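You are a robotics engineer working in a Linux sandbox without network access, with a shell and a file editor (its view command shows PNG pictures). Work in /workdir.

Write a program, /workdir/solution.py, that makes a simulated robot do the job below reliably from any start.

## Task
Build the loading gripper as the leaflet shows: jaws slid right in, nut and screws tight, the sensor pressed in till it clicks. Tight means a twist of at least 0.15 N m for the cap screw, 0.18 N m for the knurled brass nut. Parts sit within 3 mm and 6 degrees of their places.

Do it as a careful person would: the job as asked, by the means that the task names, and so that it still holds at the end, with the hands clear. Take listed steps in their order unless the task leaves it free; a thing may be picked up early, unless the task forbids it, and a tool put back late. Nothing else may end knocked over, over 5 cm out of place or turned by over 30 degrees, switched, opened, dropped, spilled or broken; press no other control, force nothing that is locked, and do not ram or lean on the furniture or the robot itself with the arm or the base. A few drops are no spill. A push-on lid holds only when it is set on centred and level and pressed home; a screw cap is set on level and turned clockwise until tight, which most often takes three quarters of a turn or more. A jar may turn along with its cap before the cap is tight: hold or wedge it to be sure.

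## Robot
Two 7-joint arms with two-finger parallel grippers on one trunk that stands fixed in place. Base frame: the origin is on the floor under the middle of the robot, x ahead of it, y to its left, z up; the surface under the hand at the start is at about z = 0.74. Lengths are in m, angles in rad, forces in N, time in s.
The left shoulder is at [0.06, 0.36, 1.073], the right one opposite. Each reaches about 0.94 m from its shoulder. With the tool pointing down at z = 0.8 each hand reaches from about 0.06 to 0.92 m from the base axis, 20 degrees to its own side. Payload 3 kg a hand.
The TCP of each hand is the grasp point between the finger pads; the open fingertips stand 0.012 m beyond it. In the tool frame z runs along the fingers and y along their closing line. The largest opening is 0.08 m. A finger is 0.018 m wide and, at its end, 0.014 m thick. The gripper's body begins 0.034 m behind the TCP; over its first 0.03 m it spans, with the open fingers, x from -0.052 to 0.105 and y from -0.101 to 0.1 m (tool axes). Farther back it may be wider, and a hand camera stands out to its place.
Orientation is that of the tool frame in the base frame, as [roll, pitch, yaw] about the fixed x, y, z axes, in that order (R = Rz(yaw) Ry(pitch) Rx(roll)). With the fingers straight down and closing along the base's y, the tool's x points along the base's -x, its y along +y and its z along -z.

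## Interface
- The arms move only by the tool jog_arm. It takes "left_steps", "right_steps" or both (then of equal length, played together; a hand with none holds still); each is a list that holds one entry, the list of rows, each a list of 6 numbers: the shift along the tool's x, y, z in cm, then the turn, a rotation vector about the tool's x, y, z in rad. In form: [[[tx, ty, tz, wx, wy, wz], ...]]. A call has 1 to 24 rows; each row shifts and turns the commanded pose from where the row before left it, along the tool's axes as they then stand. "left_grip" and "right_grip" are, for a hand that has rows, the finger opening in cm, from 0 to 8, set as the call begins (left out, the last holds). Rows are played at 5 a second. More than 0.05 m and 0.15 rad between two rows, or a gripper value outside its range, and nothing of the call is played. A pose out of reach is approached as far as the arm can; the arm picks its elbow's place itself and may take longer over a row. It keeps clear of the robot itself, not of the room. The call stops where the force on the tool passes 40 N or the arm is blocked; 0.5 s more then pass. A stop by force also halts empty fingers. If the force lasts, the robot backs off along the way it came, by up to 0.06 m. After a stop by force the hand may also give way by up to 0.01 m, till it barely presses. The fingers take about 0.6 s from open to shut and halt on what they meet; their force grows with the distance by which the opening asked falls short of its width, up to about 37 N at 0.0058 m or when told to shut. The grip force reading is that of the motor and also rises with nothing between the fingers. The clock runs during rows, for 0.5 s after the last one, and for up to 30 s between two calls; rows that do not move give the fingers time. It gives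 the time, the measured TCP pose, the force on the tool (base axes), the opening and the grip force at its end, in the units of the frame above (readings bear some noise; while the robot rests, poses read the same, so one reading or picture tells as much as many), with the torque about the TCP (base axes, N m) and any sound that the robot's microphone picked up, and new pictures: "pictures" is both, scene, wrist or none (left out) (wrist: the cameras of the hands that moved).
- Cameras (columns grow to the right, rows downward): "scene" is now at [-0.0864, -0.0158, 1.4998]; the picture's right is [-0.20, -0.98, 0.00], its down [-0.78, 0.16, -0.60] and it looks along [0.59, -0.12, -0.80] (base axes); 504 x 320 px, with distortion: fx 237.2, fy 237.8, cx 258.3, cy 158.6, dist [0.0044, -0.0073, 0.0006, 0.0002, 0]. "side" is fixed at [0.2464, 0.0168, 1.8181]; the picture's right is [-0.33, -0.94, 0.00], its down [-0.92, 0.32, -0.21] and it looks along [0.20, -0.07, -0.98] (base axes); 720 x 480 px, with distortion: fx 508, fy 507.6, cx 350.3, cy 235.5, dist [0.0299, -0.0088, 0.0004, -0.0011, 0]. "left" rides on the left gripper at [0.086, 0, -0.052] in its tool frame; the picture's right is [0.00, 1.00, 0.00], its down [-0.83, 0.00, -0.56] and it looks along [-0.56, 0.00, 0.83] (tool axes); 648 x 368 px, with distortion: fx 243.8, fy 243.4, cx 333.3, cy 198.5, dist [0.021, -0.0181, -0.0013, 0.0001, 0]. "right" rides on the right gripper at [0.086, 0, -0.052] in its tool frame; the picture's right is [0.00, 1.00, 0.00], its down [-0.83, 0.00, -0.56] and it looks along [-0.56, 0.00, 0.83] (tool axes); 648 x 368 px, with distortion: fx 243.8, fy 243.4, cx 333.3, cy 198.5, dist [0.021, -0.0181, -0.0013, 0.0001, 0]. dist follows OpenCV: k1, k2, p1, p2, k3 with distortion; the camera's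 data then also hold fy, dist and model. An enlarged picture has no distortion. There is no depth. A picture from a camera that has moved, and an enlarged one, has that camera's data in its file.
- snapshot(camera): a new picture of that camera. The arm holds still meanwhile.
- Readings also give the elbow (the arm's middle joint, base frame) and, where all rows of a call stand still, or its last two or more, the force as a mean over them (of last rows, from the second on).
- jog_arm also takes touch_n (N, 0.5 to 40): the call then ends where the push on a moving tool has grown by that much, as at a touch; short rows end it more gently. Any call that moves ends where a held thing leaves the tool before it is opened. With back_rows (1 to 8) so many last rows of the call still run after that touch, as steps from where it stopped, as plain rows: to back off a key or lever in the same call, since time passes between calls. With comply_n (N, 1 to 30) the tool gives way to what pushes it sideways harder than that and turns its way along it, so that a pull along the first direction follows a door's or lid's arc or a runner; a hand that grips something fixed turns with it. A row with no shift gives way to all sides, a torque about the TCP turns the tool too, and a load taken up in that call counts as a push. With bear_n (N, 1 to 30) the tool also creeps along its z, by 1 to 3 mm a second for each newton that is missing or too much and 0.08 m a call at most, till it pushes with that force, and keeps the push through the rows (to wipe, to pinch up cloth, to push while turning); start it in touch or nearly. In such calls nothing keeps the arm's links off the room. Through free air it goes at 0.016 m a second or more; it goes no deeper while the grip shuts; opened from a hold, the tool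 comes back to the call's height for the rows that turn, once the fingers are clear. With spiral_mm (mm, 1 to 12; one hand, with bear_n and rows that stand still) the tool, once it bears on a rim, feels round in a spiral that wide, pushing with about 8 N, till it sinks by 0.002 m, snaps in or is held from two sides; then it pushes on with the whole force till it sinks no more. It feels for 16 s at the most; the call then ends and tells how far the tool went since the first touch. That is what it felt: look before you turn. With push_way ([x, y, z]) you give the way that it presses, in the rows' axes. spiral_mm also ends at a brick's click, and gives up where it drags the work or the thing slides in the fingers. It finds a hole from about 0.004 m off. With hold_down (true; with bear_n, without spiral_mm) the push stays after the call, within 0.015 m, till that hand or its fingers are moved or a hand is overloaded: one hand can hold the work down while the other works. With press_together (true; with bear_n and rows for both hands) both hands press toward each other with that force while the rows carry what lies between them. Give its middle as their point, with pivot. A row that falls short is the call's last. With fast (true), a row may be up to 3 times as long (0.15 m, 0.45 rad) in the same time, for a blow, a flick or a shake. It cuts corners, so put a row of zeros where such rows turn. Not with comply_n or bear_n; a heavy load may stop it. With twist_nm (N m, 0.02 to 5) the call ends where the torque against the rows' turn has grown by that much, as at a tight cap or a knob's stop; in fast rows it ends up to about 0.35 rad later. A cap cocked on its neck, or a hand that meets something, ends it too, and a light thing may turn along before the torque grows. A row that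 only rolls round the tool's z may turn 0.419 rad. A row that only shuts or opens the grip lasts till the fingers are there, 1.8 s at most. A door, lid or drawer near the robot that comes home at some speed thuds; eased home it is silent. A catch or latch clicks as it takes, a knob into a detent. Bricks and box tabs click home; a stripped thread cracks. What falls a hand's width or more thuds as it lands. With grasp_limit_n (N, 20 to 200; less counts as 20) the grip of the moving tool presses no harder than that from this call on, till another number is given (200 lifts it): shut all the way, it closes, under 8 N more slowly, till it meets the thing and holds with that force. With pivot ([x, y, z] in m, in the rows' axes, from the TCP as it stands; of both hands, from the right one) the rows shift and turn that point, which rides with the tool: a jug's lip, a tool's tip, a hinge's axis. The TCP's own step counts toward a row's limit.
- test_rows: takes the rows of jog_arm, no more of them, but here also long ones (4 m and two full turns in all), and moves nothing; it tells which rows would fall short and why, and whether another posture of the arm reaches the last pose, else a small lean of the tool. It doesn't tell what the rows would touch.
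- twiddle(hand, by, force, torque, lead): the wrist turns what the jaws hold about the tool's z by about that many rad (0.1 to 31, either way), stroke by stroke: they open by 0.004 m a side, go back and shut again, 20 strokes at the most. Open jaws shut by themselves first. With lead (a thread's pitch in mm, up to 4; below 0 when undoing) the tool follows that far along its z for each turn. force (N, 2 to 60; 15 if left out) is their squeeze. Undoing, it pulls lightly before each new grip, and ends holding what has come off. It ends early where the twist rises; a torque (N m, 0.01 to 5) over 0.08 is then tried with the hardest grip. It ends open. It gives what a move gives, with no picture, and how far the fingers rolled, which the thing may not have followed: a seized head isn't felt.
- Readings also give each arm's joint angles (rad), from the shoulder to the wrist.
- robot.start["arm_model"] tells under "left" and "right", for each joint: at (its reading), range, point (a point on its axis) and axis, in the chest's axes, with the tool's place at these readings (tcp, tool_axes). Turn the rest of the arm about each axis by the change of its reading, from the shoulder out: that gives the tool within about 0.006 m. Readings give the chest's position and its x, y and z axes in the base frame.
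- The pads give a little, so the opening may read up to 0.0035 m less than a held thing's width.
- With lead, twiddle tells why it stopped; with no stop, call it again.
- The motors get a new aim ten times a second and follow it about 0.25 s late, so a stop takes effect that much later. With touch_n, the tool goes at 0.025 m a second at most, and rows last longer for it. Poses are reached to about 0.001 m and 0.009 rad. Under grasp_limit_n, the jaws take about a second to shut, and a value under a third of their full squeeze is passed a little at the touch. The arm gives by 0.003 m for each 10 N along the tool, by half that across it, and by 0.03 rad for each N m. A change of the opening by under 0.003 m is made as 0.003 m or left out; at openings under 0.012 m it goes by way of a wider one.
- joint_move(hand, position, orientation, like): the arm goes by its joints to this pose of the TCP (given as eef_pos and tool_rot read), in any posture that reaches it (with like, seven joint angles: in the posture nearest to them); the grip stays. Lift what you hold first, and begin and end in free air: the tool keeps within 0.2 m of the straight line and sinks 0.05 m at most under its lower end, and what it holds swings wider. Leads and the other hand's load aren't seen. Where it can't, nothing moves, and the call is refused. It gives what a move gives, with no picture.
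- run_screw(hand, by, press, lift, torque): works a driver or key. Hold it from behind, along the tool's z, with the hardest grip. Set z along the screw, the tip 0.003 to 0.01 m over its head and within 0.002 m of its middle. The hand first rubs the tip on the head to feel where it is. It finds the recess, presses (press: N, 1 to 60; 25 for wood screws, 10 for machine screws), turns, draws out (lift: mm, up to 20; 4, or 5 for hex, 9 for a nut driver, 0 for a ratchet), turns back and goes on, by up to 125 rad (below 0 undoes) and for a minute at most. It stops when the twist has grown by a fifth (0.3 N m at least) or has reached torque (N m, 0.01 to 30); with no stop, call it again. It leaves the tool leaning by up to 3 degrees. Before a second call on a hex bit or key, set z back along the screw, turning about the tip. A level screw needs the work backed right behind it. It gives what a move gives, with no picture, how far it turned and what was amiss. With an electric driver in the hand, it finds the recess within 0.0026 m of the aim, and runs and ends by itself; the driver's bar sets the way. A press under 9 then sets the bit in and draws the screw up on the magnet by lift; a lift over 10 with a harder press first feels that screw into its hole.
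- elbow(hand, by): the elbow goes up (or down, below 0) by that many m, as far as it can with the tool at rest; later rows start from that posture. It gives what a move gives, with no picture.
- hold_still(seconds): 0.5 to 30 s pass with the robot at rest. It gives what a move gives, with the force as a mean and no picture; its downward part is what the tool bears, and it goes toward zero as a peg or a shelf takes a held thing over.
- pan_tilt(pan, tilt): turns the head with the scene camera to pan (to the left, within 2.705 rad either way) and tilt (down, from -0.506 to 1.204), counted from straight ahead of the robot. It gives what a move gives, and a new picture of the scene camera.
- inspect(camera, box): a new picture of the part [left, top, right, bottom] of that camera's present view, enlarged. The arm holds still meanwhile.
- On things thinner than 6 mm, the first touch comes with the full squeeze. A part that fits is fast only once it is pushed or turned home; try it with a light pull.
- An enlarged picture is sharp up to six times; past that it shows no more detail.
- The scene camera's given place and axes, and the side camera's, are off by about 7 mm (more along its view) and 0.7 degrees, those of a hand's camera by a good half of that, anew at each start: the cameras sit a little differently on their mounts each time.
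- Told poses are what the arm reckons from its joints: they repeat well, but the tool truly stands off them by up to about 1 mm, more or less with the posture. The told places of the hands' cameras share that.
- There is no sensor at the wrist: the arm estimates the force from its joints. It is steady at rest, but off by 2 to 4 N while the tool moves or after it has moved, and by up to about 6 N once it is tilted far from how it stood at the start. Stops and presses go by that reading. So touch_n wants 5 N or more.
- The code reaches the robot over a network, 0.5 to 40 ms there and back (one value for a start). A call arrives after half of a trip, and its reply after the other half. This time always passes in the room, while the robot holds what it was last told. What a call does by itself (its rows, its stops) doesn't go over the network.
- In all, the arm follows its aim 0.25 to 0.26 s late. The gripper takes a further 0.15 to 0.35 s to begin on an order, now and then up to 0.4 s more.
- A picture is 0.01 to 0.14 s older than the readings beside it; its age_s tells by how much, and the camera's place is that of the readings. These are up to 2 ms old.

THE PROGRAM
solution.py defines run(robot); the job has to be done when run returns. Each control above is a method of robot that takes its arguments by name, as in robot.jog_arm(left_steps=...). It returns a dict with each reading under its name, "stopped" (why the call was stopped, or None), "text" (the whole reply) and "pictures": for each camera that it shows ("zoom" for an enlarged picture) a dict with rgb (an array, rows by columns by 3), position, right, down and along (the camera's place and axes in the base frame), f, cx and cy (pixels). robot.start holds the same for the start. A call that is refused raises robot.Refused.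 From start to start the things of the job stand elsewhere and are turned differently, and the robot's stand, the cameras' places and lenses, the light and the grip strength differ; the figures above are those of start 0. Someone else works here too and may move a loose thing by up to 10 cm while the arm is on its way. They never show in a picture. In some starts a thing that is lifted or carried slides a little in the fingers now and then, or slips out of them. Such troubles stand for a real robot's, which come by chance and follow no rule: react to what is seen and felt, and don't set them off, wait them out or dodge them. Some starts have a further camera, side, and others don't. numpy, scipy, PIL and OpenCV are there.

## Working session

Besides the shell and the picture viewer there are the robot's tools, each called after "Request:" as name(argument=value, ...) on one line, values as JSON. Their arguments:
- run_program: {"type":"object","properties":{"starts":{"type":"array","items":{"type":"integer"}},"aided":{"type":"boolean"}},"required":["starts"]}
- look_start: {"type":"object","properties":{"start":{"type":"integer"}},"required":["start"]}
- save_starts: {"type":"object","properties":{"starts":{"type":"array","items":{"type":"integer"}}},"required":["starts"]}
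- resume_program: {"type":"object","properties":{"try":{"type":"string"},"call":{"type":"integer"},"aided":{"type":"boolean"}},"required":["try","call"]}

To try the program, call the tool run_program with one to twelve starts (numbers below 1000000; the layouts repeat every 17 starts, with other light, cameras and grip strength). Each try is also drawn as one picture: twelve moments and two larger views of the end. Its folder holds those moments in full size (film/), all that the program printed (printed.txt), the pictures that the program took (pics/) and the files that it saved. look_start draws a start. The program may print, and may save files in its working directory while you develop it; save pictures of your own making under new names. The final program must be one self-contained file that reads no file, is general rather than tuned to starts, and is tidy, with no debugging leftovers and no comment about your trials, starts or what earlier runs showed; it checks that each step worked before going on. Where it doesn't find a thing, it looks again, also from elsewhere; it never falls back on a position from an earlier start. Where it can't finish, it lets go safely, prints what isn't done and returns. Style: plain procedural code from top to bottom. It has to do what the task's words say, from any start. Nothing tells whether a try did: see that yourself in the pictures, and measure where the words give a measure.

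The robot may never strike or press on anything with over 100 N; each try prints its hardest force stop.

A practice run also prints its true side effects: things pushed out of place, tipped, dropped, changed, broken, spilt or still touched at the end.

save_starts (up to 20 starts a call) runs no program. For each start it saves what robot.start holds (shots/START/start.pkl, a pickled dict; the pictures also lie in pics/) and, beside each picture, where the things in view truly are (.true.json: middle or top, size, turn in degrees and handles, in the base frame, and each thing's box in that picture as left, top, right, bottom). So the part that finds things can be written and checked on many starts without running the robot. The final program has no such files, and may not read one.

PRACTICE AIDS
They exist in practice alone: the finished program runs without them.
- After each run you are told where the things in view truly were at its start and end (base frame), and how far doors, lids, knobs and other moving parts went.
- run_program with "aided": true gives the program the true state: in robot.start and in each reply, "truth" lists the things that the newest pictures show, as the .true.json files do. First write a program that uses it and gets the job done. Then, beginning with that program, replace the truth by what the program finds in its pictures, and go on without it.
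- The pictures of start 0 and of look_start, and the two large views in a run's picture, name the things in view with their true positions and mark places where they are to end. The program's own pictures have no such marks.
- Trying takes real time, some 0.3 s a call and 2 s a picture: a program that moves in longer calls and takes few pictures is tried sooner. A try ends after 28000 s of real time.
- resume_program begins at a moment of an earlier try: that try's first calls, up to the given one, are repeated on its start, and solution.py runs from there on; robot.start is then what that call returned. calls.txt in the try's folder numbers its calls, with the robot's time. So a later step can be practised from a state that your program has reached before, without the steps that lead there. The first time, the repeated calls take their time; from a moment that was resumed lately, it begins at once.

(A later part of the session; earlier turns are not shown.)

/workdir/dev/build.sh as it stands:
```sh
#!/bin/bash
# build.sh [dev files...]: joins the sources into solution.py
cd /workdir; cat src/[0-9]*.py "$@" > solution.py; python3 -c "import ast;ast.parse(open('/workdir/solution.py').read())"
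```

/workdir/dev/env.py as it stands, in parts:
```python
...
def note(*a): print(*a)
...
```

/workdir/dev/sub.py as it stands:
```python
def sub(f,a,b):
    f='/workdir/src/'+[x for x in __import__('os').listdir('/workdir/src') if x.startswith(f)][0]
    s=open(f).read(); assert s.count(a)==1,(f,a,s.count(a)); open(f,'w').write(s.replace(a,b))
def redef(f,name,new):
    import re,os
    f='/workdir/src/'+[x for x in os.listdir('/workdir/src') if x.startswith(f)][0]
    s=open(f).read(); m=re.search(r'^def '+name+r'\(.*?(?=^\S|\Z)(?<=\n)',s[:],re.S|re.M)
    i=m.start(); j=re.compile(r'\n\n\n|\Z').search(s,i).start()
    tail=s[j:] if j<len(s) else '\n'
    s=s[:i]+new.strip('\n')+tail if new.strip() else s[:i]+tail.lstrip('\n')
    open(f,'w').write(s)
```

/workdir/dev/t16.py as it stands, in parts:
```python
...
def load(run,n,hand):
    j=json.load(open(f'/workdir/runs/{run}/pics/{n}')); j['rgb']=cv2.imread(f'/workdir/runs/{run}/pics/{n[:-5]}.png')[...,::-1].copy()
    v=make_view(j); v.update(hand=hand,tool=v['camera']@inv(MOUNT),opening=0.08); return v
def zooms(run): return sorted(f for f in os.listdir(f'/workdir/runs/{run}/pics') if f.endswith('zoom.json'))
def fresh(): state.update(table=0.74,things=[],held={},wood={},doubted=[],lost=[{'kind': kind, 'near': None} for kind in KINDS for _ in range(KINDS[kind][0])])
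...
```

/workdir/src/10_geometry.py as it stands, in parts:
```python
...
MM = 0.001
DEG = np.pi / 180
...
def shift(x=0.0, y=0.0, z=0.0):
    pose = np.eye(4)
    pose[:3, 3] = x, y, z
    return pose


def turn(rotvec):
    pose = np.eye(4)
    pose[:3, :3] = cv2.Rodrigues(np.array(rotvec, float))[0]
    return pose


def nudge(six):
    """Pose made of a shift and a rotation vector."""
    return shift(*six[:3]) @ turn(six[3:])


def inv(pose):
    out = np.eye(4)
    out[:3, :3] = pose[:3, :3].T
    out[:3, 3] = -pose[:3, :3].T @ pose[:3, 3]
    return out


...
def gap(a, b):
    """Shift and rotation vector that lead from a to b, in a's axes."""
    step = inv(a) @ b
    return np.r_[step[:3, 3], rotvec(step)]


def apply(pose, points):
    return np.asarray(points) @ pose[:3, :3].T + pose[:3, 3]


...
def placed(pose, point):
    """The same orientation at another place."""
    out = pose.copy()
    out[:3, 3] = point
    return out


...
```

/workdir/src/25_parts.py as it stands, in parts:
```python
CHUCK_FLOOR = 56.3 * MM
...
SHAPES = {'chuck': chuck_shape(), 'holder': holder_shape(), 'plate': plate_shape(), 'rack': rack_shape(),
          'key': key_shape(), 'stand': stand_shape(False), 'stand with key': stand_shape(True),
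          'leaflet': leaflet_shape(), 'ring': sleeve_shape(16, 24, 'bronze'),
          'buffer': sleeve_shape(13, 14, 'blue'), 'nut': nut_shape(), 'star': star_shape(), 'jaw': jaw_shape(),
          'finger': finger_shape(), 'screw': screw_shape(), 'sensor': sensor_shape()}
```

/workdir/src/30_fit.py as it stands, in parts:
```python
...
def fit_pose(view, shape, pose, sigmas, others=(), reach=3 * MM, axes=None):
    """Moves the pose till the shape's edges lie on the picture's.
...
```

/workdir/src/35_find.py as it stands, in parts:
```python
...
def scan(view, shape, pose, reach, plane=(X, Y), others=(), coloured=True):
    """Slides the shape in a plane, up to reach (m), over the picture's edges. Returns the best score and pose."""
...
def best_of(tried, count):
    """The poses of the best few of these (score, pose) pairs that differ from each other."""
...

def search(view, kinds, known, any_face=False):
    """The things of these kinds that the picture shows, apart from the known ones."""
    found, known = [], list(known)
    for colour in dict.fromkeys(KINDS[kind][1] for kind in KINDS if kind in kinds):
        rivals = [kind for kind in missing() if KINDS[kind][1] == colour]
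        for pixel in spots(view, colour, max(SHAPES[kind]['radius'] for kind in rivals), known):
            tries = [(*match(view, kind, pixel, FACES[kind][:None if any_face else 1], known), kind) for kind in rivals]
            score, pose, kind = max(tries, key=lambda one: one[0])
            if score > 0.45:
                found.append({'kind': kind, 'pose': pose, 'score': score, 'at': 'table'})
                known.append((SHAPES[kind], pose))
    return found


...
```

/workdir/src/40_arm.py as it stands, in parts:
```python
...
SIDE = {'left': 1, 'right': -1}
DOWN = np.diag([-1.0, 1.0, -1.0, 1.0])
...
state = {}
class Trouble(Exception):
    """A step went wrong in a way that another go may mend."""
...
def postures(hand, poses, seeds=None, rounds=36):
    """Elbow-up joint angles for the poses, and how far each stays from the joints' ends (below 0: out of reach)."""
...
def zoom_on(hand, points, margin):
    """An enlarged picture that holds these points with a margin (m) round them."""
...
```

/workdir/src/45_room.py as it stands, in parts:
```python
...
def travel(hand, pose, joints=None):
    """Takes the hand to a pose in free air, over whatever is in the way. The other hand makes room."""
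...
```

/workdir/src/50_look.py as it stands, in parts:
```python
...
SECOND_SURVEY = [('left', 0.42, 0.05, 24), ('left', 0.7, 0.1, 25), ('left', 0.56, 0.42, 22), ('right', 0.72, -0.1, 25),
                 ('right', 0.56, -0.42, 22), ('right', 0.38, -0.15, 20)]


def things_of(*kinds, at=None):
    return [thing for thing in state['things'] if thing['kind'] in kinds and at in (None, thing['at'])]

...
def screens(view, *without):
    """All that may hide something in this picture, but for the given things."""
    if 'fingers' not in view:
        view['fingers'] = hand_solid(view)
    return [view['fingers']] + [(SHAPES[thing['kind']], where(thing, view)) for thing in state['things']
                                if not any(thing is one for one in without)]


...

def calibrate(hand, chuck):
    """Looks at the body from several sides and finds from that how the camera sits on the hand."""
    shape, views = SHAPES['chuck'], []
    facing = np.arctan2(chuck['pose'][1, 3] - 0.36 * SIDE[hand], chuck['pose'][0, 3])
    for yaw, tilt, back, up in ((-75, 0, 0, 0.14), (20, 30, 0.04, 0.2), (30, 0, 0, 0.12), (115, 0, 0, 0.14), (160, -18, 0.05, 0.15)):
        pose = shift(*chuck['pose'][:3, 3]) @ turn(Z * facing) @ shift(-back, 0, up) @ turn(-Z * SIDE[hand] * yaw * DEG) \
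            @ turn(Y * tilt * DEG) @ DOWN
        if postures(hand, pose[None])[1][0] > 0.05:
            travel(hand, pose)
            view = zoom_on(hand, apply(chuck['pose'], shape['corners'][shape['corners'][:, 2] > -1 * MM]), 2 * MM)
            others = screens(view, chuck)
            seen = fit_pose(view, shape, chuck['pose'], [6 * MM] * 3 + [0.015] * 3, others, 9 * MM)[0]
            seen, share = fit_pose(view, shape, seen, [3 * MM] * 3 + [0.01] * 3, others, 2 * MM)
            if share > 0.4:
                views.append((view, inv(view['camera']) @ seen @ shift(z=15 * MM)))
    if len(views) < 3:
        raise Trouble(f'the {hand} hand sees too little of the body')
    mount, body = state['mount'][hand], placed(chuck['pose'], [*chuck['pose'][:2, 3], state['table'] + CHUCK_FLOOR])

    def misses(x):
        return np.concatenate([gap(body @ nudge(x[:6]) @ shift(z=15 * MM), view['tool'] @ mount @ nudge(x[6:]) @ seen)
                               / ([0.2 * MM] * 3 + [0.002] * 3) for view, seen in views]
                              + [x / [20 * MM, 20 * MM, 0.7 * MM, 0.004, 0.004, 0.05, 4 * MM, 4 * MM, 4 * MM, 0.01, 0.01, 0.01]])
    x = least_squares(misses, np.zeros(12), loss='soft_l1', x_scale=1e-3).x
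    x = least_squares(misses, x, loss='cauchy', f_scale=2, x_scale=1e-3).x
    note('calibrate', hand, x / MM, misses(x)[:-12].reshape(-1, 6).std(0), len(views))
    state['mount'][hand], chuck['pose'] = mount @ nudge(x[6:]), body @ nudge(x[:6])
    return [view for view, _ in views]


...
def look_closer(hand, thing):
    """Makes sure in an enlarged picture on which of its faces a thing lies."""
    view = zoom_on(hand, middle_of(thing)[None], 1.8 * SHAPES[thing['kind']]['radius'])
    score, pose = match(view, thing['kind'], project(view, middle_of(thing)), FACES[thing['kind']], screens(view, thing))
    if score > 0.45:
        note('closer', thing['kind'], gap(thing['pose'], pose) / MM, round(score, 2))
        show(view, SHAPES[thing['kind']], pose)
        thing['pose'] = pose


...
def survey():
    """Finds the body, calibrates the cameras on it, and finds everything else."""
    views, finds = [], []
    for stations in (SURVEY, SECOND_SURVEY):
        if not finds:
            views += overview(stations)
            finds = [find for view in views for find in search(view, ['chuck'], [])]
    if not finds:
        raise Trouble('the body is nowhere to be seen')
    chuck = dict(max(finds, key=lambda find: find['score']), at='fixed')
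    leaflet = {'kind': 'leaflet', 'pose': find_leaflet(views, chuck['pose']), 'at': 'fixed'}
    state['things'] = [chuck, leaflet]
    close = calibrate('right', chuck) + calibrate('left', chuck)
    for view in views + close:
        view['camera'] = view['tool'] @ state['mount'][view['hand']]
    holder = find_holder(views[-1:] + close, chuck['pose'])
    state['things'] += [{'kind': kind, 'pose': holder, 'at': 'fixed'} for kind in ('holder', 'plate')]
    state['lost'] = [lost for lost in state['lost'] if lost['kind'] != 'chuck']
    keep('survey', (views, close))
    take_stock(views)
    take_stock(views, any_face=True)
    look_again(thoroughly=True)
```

View /workdir/v/a.png

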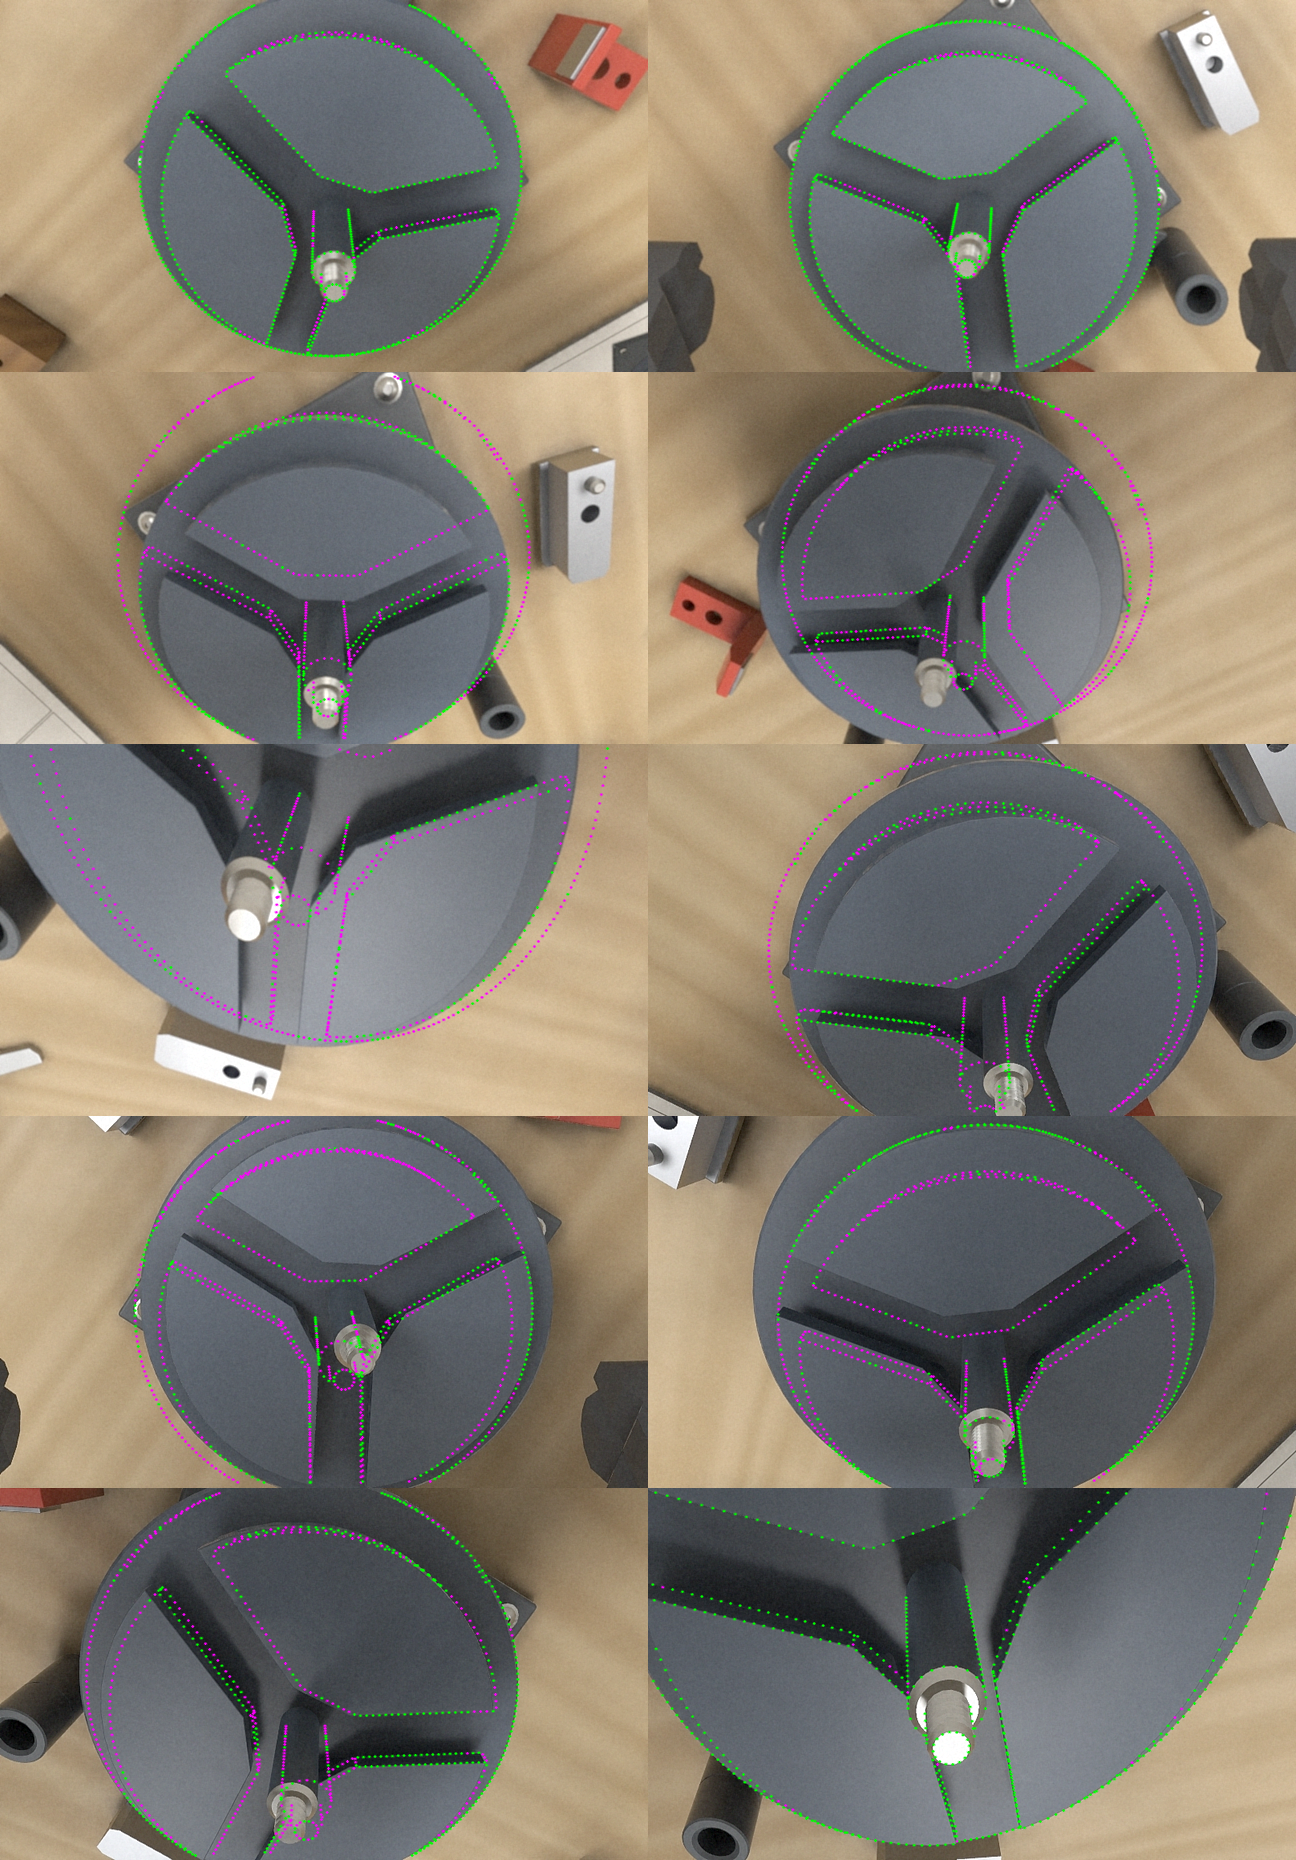

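```bash
cd /workdir; cat > /tmp/ed.py <<'E'
exec(open('dev/sub.py').read())
redef('50','calibrate','''
def fit_body(view, chuck):
    """The body's pose and the share of its edges that were found, in a picture whose camera is only roughly known."""
    shape, others, (right, down, along) = SHAPES['chuck'], screens(view, chuck), view['camera'][:3, :3].T
    starts = [scan(view, shape, shift(*along * depth * MM) @ chuck['pose'], 17 * MM, (right, down), others, False) for depth in range(-12, 13, 4)]
    poses = [fit_pose(view, shape, start, [4 * MM] * 3 + [0.015] * 3, others, 4 * MM)[0] for start in best_of(starts, 3)]
    return max((fit_pose(view, shape, pose, [3 * MM] * 3 + [0.01] * 3, others, 2 * MM) for pose in poses), key=lambda fit: fit[1])


def calibrate(hand, chuck):
    """Looks at the body from several sides and finds from that how the camera sits on the hand."""
    corners, views = SHAPES['chuck']['corners'], []
    facing = np.arctan2(chuck['pose'][1, 3] - 0.36 * SIDE[hand], chuck['pose'][0, 3])
    for yaw, tilt, back, up in BODY_VIEWS:
        pose = shift(*chuck['pose'][:3, 3]) @ turn(Z * facing) @ shift(-back, 0, up) @ turn(-Z * SIDE[hand] * yaw * DEG) \\
            @ turn(Y * tilt * DEG) @ DOWN
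        if len(views) < 5 and postures(hand, pose[None])[1][0] > 0.05:
            travel(hand, pose)
            view = zoom_on(hand, apply(chuck['pose'], corners[corners[:, 2] > -1 * MM]), 2 * MM)
            seen, share = fit_body(view, chuck)
            note('  body view', gap(chuck['pose'], seen) / MM, round(share, 2))
            if share > 0.58:
                views.append((view, inv(view['camera']) @ seen @ shift(z=15 * MM)))
    if len(views) < 3:
        raise Trouble(f'the {hand} hand sees too little of the body')
    mount, body = state['mount'][hand], placed(chuck['pose'], [*chuck['pose'][:2, 3], state['table'] + CHUCK_FLOOR])

    def misses(x):
        return np.concatenate([gap(body @ nudge(x[:6]) @ shift(z=15 * MM), view['tool'] @ mount @ nudge(x[6:]) @ seen)
                               / ([0.2 * MM] * 3 + [0.002] * 3) for view, seen in views]
                              + [x / [20 * MM, 20 * MM, 0.7 * MM, 0.004, 0.004, 0.05, 4 * MM, 4 * MM, 4 * MM, 0.01, 0.01, 0.01]])
    x = least_squares(misses, np.zeros(12), loss='soft_l1', x_scale=1e-3).x
    x = least_squares(misses, x, loss='cauchy', f_scale=2, x_scale=1e-3).x
    note('calibrate', hand, x / MM, misses(x)[:-12].reshape(-1, 6).std(0), len(views))
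    if np.sum(np.abs(misses(x)[:-12]).reshape(-1, 6).max(1) < 5) < 3 or abs(x[2]) > 4 * MM:
        raise Trouble(f'the {hand} hand\\'s pictures of the body do not agree')
    state['mount'][hand], chuck['pose'] = mount @ nudge(x[6:]), body @ nudge(x[:6])
    return [view for view, _ in views]
''')
sub('50','''          ('right', 0.56, -0.42, 22), ('right', 0.38, -0.15, 20)]
''' [10:].join(['','']) ,'''('right', 0.56, -0.42, 22), ('right', 0.38, -0.15, 20)]
# Turn and lean (degrees) of the hand, and how far it stands before and over the body.
BODY_VIEWS = [(-75, 0, 0, 0.14), (20, 30, 0.04, 0.2), (30, 0, 0, 0.12), (115, 0, 0, 0.14), (160, -18, 0.05, 0.15),
              (75, 10, 0.01, 0.15), (-25, 15, 0.02, 0.15), (0, 5, 0.01, 0.17)]
''')
E
python3 /tmp/ed.py; cat > dev/t17.py <<'E'
exec(open('/workdir/dev/t16.py').read().split("if __name__")[0])
for run in sys.argv[1:]:
    fresh(); fs=zooms(run)
    vs=[load(run,f,h) for f,h in zip(fs[:5],'left left right right right'.split())]
    finds=[f for v in vs for f in search(v,['chuck'],[])]
    chuck=max(finds,key=lambda f:f['score']); state['things']=[chuck]; out=[]; t=time.time()
    for f in fs[5:13]:
        v=load(run,f,'right'); out.append(round(fit_body(v,chuck)[1],2))
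    print(run,[round(f['score'],2) for f in finds],np.array(out),round((time.time()-t)/8,1),flush=True)
E
nproc; ls -d runs/040* runs/037* runs/035* runs/03[0-4]* | sed 's/runs.//' | while read r; do [ -f runs/$r/pics/005_zoom.json ] && echo $r; done | xargs -P 4 -n 2 python3 dev/t17.py 2>&1 | tail -50
```

```text
2
037_start8 [np.float64(0.75), np.float64(0.64)] [0.9  0.92 0.93 0.88 0.88 0.88 0.92 0.95] 0.4
035_start7 [np.float64(0.78)] [0.89 0.88 0.92 0.93 0.99 0.91 0.91 0.93] 0.4
037_start3 [np.float64(0.74), np.float64(0.84)] [0.92 0.89 0.92 0.95 0.98 0.89 0.89 0.88] 0.4
035_start2 [np.float64(0.74), np.float64(0.83)] [0.88 0.88 0.93 0.93 0.98 0.9  0.9  0.9 ] 0.4
035_start8 [np.float64(0.74), np.float64(0.65)] [0.9  0.92 0.92 0.88 0.87 0.88 0.92 0.95] 0.4
037_start7 [np.float64(0.78)] [0.9  0.88 0.91 0.93 0.99 0.89 0.92 0.91] 0.4
040_start10 [np.float64(0.68), np.float64(0.84)] [0.86 0.87 0.89 0.89 0.96 0.93 0.91 0.91] 0.4
035_start3 [np.float64(0.74), np.float64(0.84)] [0.91 0.88 0.92 0.94 0.97 0.89 0.88 0.89] 0.3
040_start13 [np.float64(0.67), np.float64(0.68), np.float64(0.8)] [0.86 0.85 0.9  0.91 0.98 0.9  0.9  0.9 ] 0.2
040_start11 [np.float64(0.58), np.float64(0.53)] [0.84 0.85 0.88 0.86 0.93 0.91 0.91 0.91] 0.2
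040_start12 [np.float64(0.73), np.float64(0.85)] [0.9  0.86 0.9  0.95 0.96 0.85 0.85 0.86] 0.2
040_start8 [np.float64(0.74), np.float64(0.64)] [0.88 0.91 0.94 0.87 0.88 0.91 0.92 0.94] 0.2
```

```bash
cd /workdir; for r in 040_start10 040_start12; do echo == $r; grep -n -B14 -A22 "jaw sticks" runs/$r/log.txt | cut -c1-190; done; grep -c "jaw sticks" runs/03[5-7]*/log.txt
```

```text
== 040_start10
61-[170 c111]   arrive 0 [ 0.215  0.025  0.117  0.51   0.06  -0.704]
62-[171 c113]   sight jaw [-0.668 -0.082  0.191 -1.078  2.24  -0.779] 0.9
63-[172 c114]   arrive 0 [-0.44   0.285  0.234  1.589  2.299  0.076]
64-[173 c115]   creep [-0.222  0.334  0.183  1.589  2.299  0.076] [-1.2  0.5  2.2] 
65-[174 c116]   creep [-0.489  0.093 -0.017  1.589  2.299  0.076] [-0.8  0.1  1.3] 
66-[175 c117]   grip 18.0 24.3 [-0.8  0.3  1.3]
67-[179 c120]   held [-0.143 -0.142  0.105  2.702  2.466  0.665] 0.87 18.0
68-[185 c124]   body [ 0.165 -0.419 -0.149  0.    -0.     1.601] 0.95
69-[185 c125]   held [ 0.04   0.013 -0.028 -0.764  0.622 -0.493] 0.88 18.0
70-[188 c126]   arrive 0 [ 0.25   0.205 -0.697 -2.219 -1.885 -2.445]
71-[189 c127]   creep [ 0.148  0.005  0.204 -2.213 -1.886 -0.445] [-0.3  0.7  0. ] 
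72-[191 c128]   creep [ 8.746 -0.294 -0.173 -7.214  6.113 -0.456] [-1.8  1.2 -2.1] stopped in row 7 (left hand): the force on the tool changed 
73-[193 c129]   creep [ 8.644 -0.005 -0.648  5.961  3.125 -2.43 ] [-0.2  1.  -1.5] stopped in row 7 (left hand): the force on the tool changed 
74-[194 c130]   creep [-0.053  0.103  0.402 -3.213 -6.886 -2.444] [ 0.1  1.3 -2.3] 
75:[194 c130] TROUBLE the jaw sticks in its slot
76-[196 c131]   creep [-0.001  0.     0.3   -0.     1.    -0.002] [-1.3  0.1 -4.2] 
77-[198 c132] jaw 0 out -0.05586051309544593
78-[199 c134]   held [-0.11   0.002  0.064 -1.357 92.659 -1.538] 0.85 18.0
79-[199 c134] onward jaw left to fitted 1.25
80-[202 c137]   body [-0.127 -0.082 -0.092  0.    -0.    -0.266] 0.96
81-[202 c138]   held [ 0.065  0.002 -0.037 -1.106  0.481 -0.085] 0.9 18.0
82-[204 c139]   arrive 0 [-0.509  0.55   0.356 -0.979 -1.027 -1.454]
83-[206 c140]   creep [-0.514  0.05   0.357 -2.979 -1.029 -1.453] [-0.6  0.3 -0.5] 
84-[208 c141]   creep [-0.968  0.272 -0.193 -0.979 -1.027 -1.454] [-3.5 -0.4 -2.3] 
85-[209 c142]   creep [-0.599  0.206 -0.514 -0.981  1.973 -1.457] [-3.6 -0.9 -3.2] 
86-[211 c143]   creep [-1.263  0.448 -0.133 -0.981  0.973 -1.456] [-2.8  0.  -2. ] 
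87-[213 c144]   creep [ 1.123  0.142 -0.367 -3.082  3.969 -2.459] [-8.2  0.5 -1.7] 
88-[217 c149]   body [-0.111  0.227  0.015 -0.     0.    -2.132] 0.95
89-[217 c150]   fitted jaw [-0.17  -0.132 -0.196 -2.267 -0.85  -2.794] 0.93
90-[217 c150] CHECKPOINT jaw1
91-[217 c150] jaw 1 out -0.1695887192572007
92-[217 c150] plan jaw right to fitted 2.1 [0.579 0.122 0.757] tilts [15, 15] grip [ 6.288  0.    28.08 ]
93-[226 c155]   sight jaw [-0.59   0.808 -0.388 -2.709 -4.384  7.629] 0.82
94-[228 c156]   arrive 0 [ 0.003 -0.065  0.395 -2.917  2.616  0.691]
95-[229 c158]   sight jaw [-0.181 -0.013 -0.115  0.338  1.092 -1.146] 0.79
96-[230 c159]   arrive 0 [ 0.079  0.039 -0.285 -3.539  3.709  1.709]
97-[231 c160]   creep [-0.136 -0.176  0.379 -3.539  3.709  1.709] [-1.1  1.1  1.8] 
== 040_start12
63-[179 c114]   arrive 0 [ 0.428 -0.09   0.107  0.034 -2.832  2.696]
64-[181 c115]   creep [ 0.222 -0.002  0.39   0.034 -2.832  2.696] [-0.4 -0.4  0.2] 
65-[182 c116]   creep [ 0.158  0.075  0.19   0.034 -2.832  2.696] [0.1 0.5 1.2] 
66-[183 c117]   grip 17.8 34.7 [0.2 0.3 1.3]
67-[187 c120]   held [-0.165 -0.1    0.152  3.304 -2.054  3.281] 0.83 17.8
68-[192 c124]   body [ 0.247 -0.252 -0.156 -0.     0.    -0.926] 0.9
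69-[192 c125]   held [-0.224  0.045  0.092  0.244 -1.614 -0.038] 0.84 17.8
70-[196 c126]   arrive 0 [-0.821 -0.908  1.085 -2.48   3.254 -4.459]
71-[197 c127]   arrive 1 [ 0.501  0.785 -2.113 -1.493 -5.753  3.532]
72-[198 c128]   arrive 2 [-0.613 -0.022  0.684  6.709  3.228  4.556]
73-[199 c129]   creep [ 0.478  0.178 -0.016  6.708  3.238  2.556] [-0.2 -1.  -1.5] 
74-[201 c130]   creep [ 9.073 -0.151 -0.573  1.717 10.245  2.567] [-1.8 -1.  -2.2] stopped in row 7 (left hand): the force on the tool changed 
75-[203 c131]   creep [ 9.277 -0.263 -0.109 -0.292  3.249  1.544] [-1.1 -1.1 -1.6] stopped in row 7 (left hand): the force on the tool changed 
76-[204 c132]   creep [-0.925  0.071  0.57   1.735 -7.733 -5.483] [ 0.5  0.1 -2.7] 
77:[204 c132] TROUBLE the jaw sticks in its slot
78-[207 c133]   creep [ 0.405  0.795  0.305 -2.     0.     0.   ] [-0.9  0.3 -4.1] 
79-[208 c134] jaw 0 out -0.14680355830706815
80-[209 c136]   held [ -0.118  -0.012  -0.139  -2.179 119.342   0.455] 0.82 17.8
81-[209 c136] onward jaw left to fitted 1.49
82-[212 c139]   body [ 0.008  0.115  0.015 -0.     0.     1.778] 0.9
83-[212 c140]   held [ 0.025  0.002  0.014 -1.011 -0.223 -0.455] 0.85 17.8
84-[215 c141]   arrive 0 [ 0.444 -0.282 -0.503  2.854 -3.865 -0.143]
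85-[216 c142]   creep [ 0.636 -0.088 -0.525  2.854 -3.865 -0.143] [-0.9 -1.  -1.8] 
86-[218 c143]   creep [-0.618  0.282 -0.052  2.854 -2.865 -0.143] [-0.6 -1.7 -3.6] 
87-[220 c144]   creep [ 0.381  0.387 -0.123  2.854 -2.865 -0.143] [-1.3 -0.4 -2.7] 
88-[222 c145]   creep [ 0.286  0.301 -0.066  2.97  -2.865  0.85 ] [-2.5 -2.  -2.2] 
89-[223 c146]   creep [ 1.082  0.326 -0.151  1.669  0.135 -0.143] [-4.7  0.8 -2.6] 
90-[228 c151]   body [-0.201 -0.117  0.168 -0.     0.    -0.348] 0.88
91-[228 c152]   fitted jaw [-0.966 -0.161  0.055 -2.306  0.493  0.091] 0.89
92-[228 c152] CHECKPOINT jaw1
93-[228 c152] jaw 1 out -0.9658863950235199
94-[228 c152] plan jaw left to fitted 0.37 [0.718 0.268 0.757] tilts [0, 0] grip [ 0.  0. 28.]
95-[236 c156]   sight jaw [-0.364  0.539 -0.287  0.883 -3.522 -9.282] 0.78
96-[238 c157]   arrive 0 [ 0.3    0.335  0.229 -0.676 -6.082  3.91 ]
97-[239 c159]   sight jaw [-0.929 -0.564  0.212 -2.068  2.707 -2.298] 0.78
98-[240 c160]   arrive 0 [ 0.139  0.064  0.119  2.38  -4.375  4.213]
99-[241 c161]   creep [ 0.105  0.202 -0.689  3.38  -4.377  4.211] [0.5 1.1 1.2] 
runs/035_start1/log.txt:1
runs/035_start2/log.txt:0
runs/035_start3/log.txt:0
runs/035_start4/log.txt:0
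runs/035_start5/log.txt:1
runs/035_start6/log.txt:1
runs/035_start7/log.txt:0
runs/035_start8/log.txt:0
runs/037_start1/log.txt:0
runs/037_start3/log.txt:0
runs/037_start5/log.txt:2
runs/037_start6/log.txt:0
runs/037_start7/log.txt:0
runs/037_start8/log.txt:0
```

```bash
cd /workdir; cat > /tmp/ed.py <<'E'
exec(open('dev/sub.py').read())
sub('35','def search(view, kinds, known, any_face=False):','def search(view, kinds, known, any_face=False, least=0.45):')
sub('35','''            if score > 0.45:
                found.append({'kind': kind, 'pose': pose, 'score': score, 'at': 'table'})''','''            if score > least:
                found.append({'kind': kind, 'pose': pose, 'score': score, 'at': 'table'})''')
sub('50',"search(view, ['chuck'], [])]","search(view, ['chuck'], [], least=0.3)]")
E
python3 /tmp/ed.py; dev/build.sh dev/debug.py; cp -r src old/src_041
```

```text
(no output)
```

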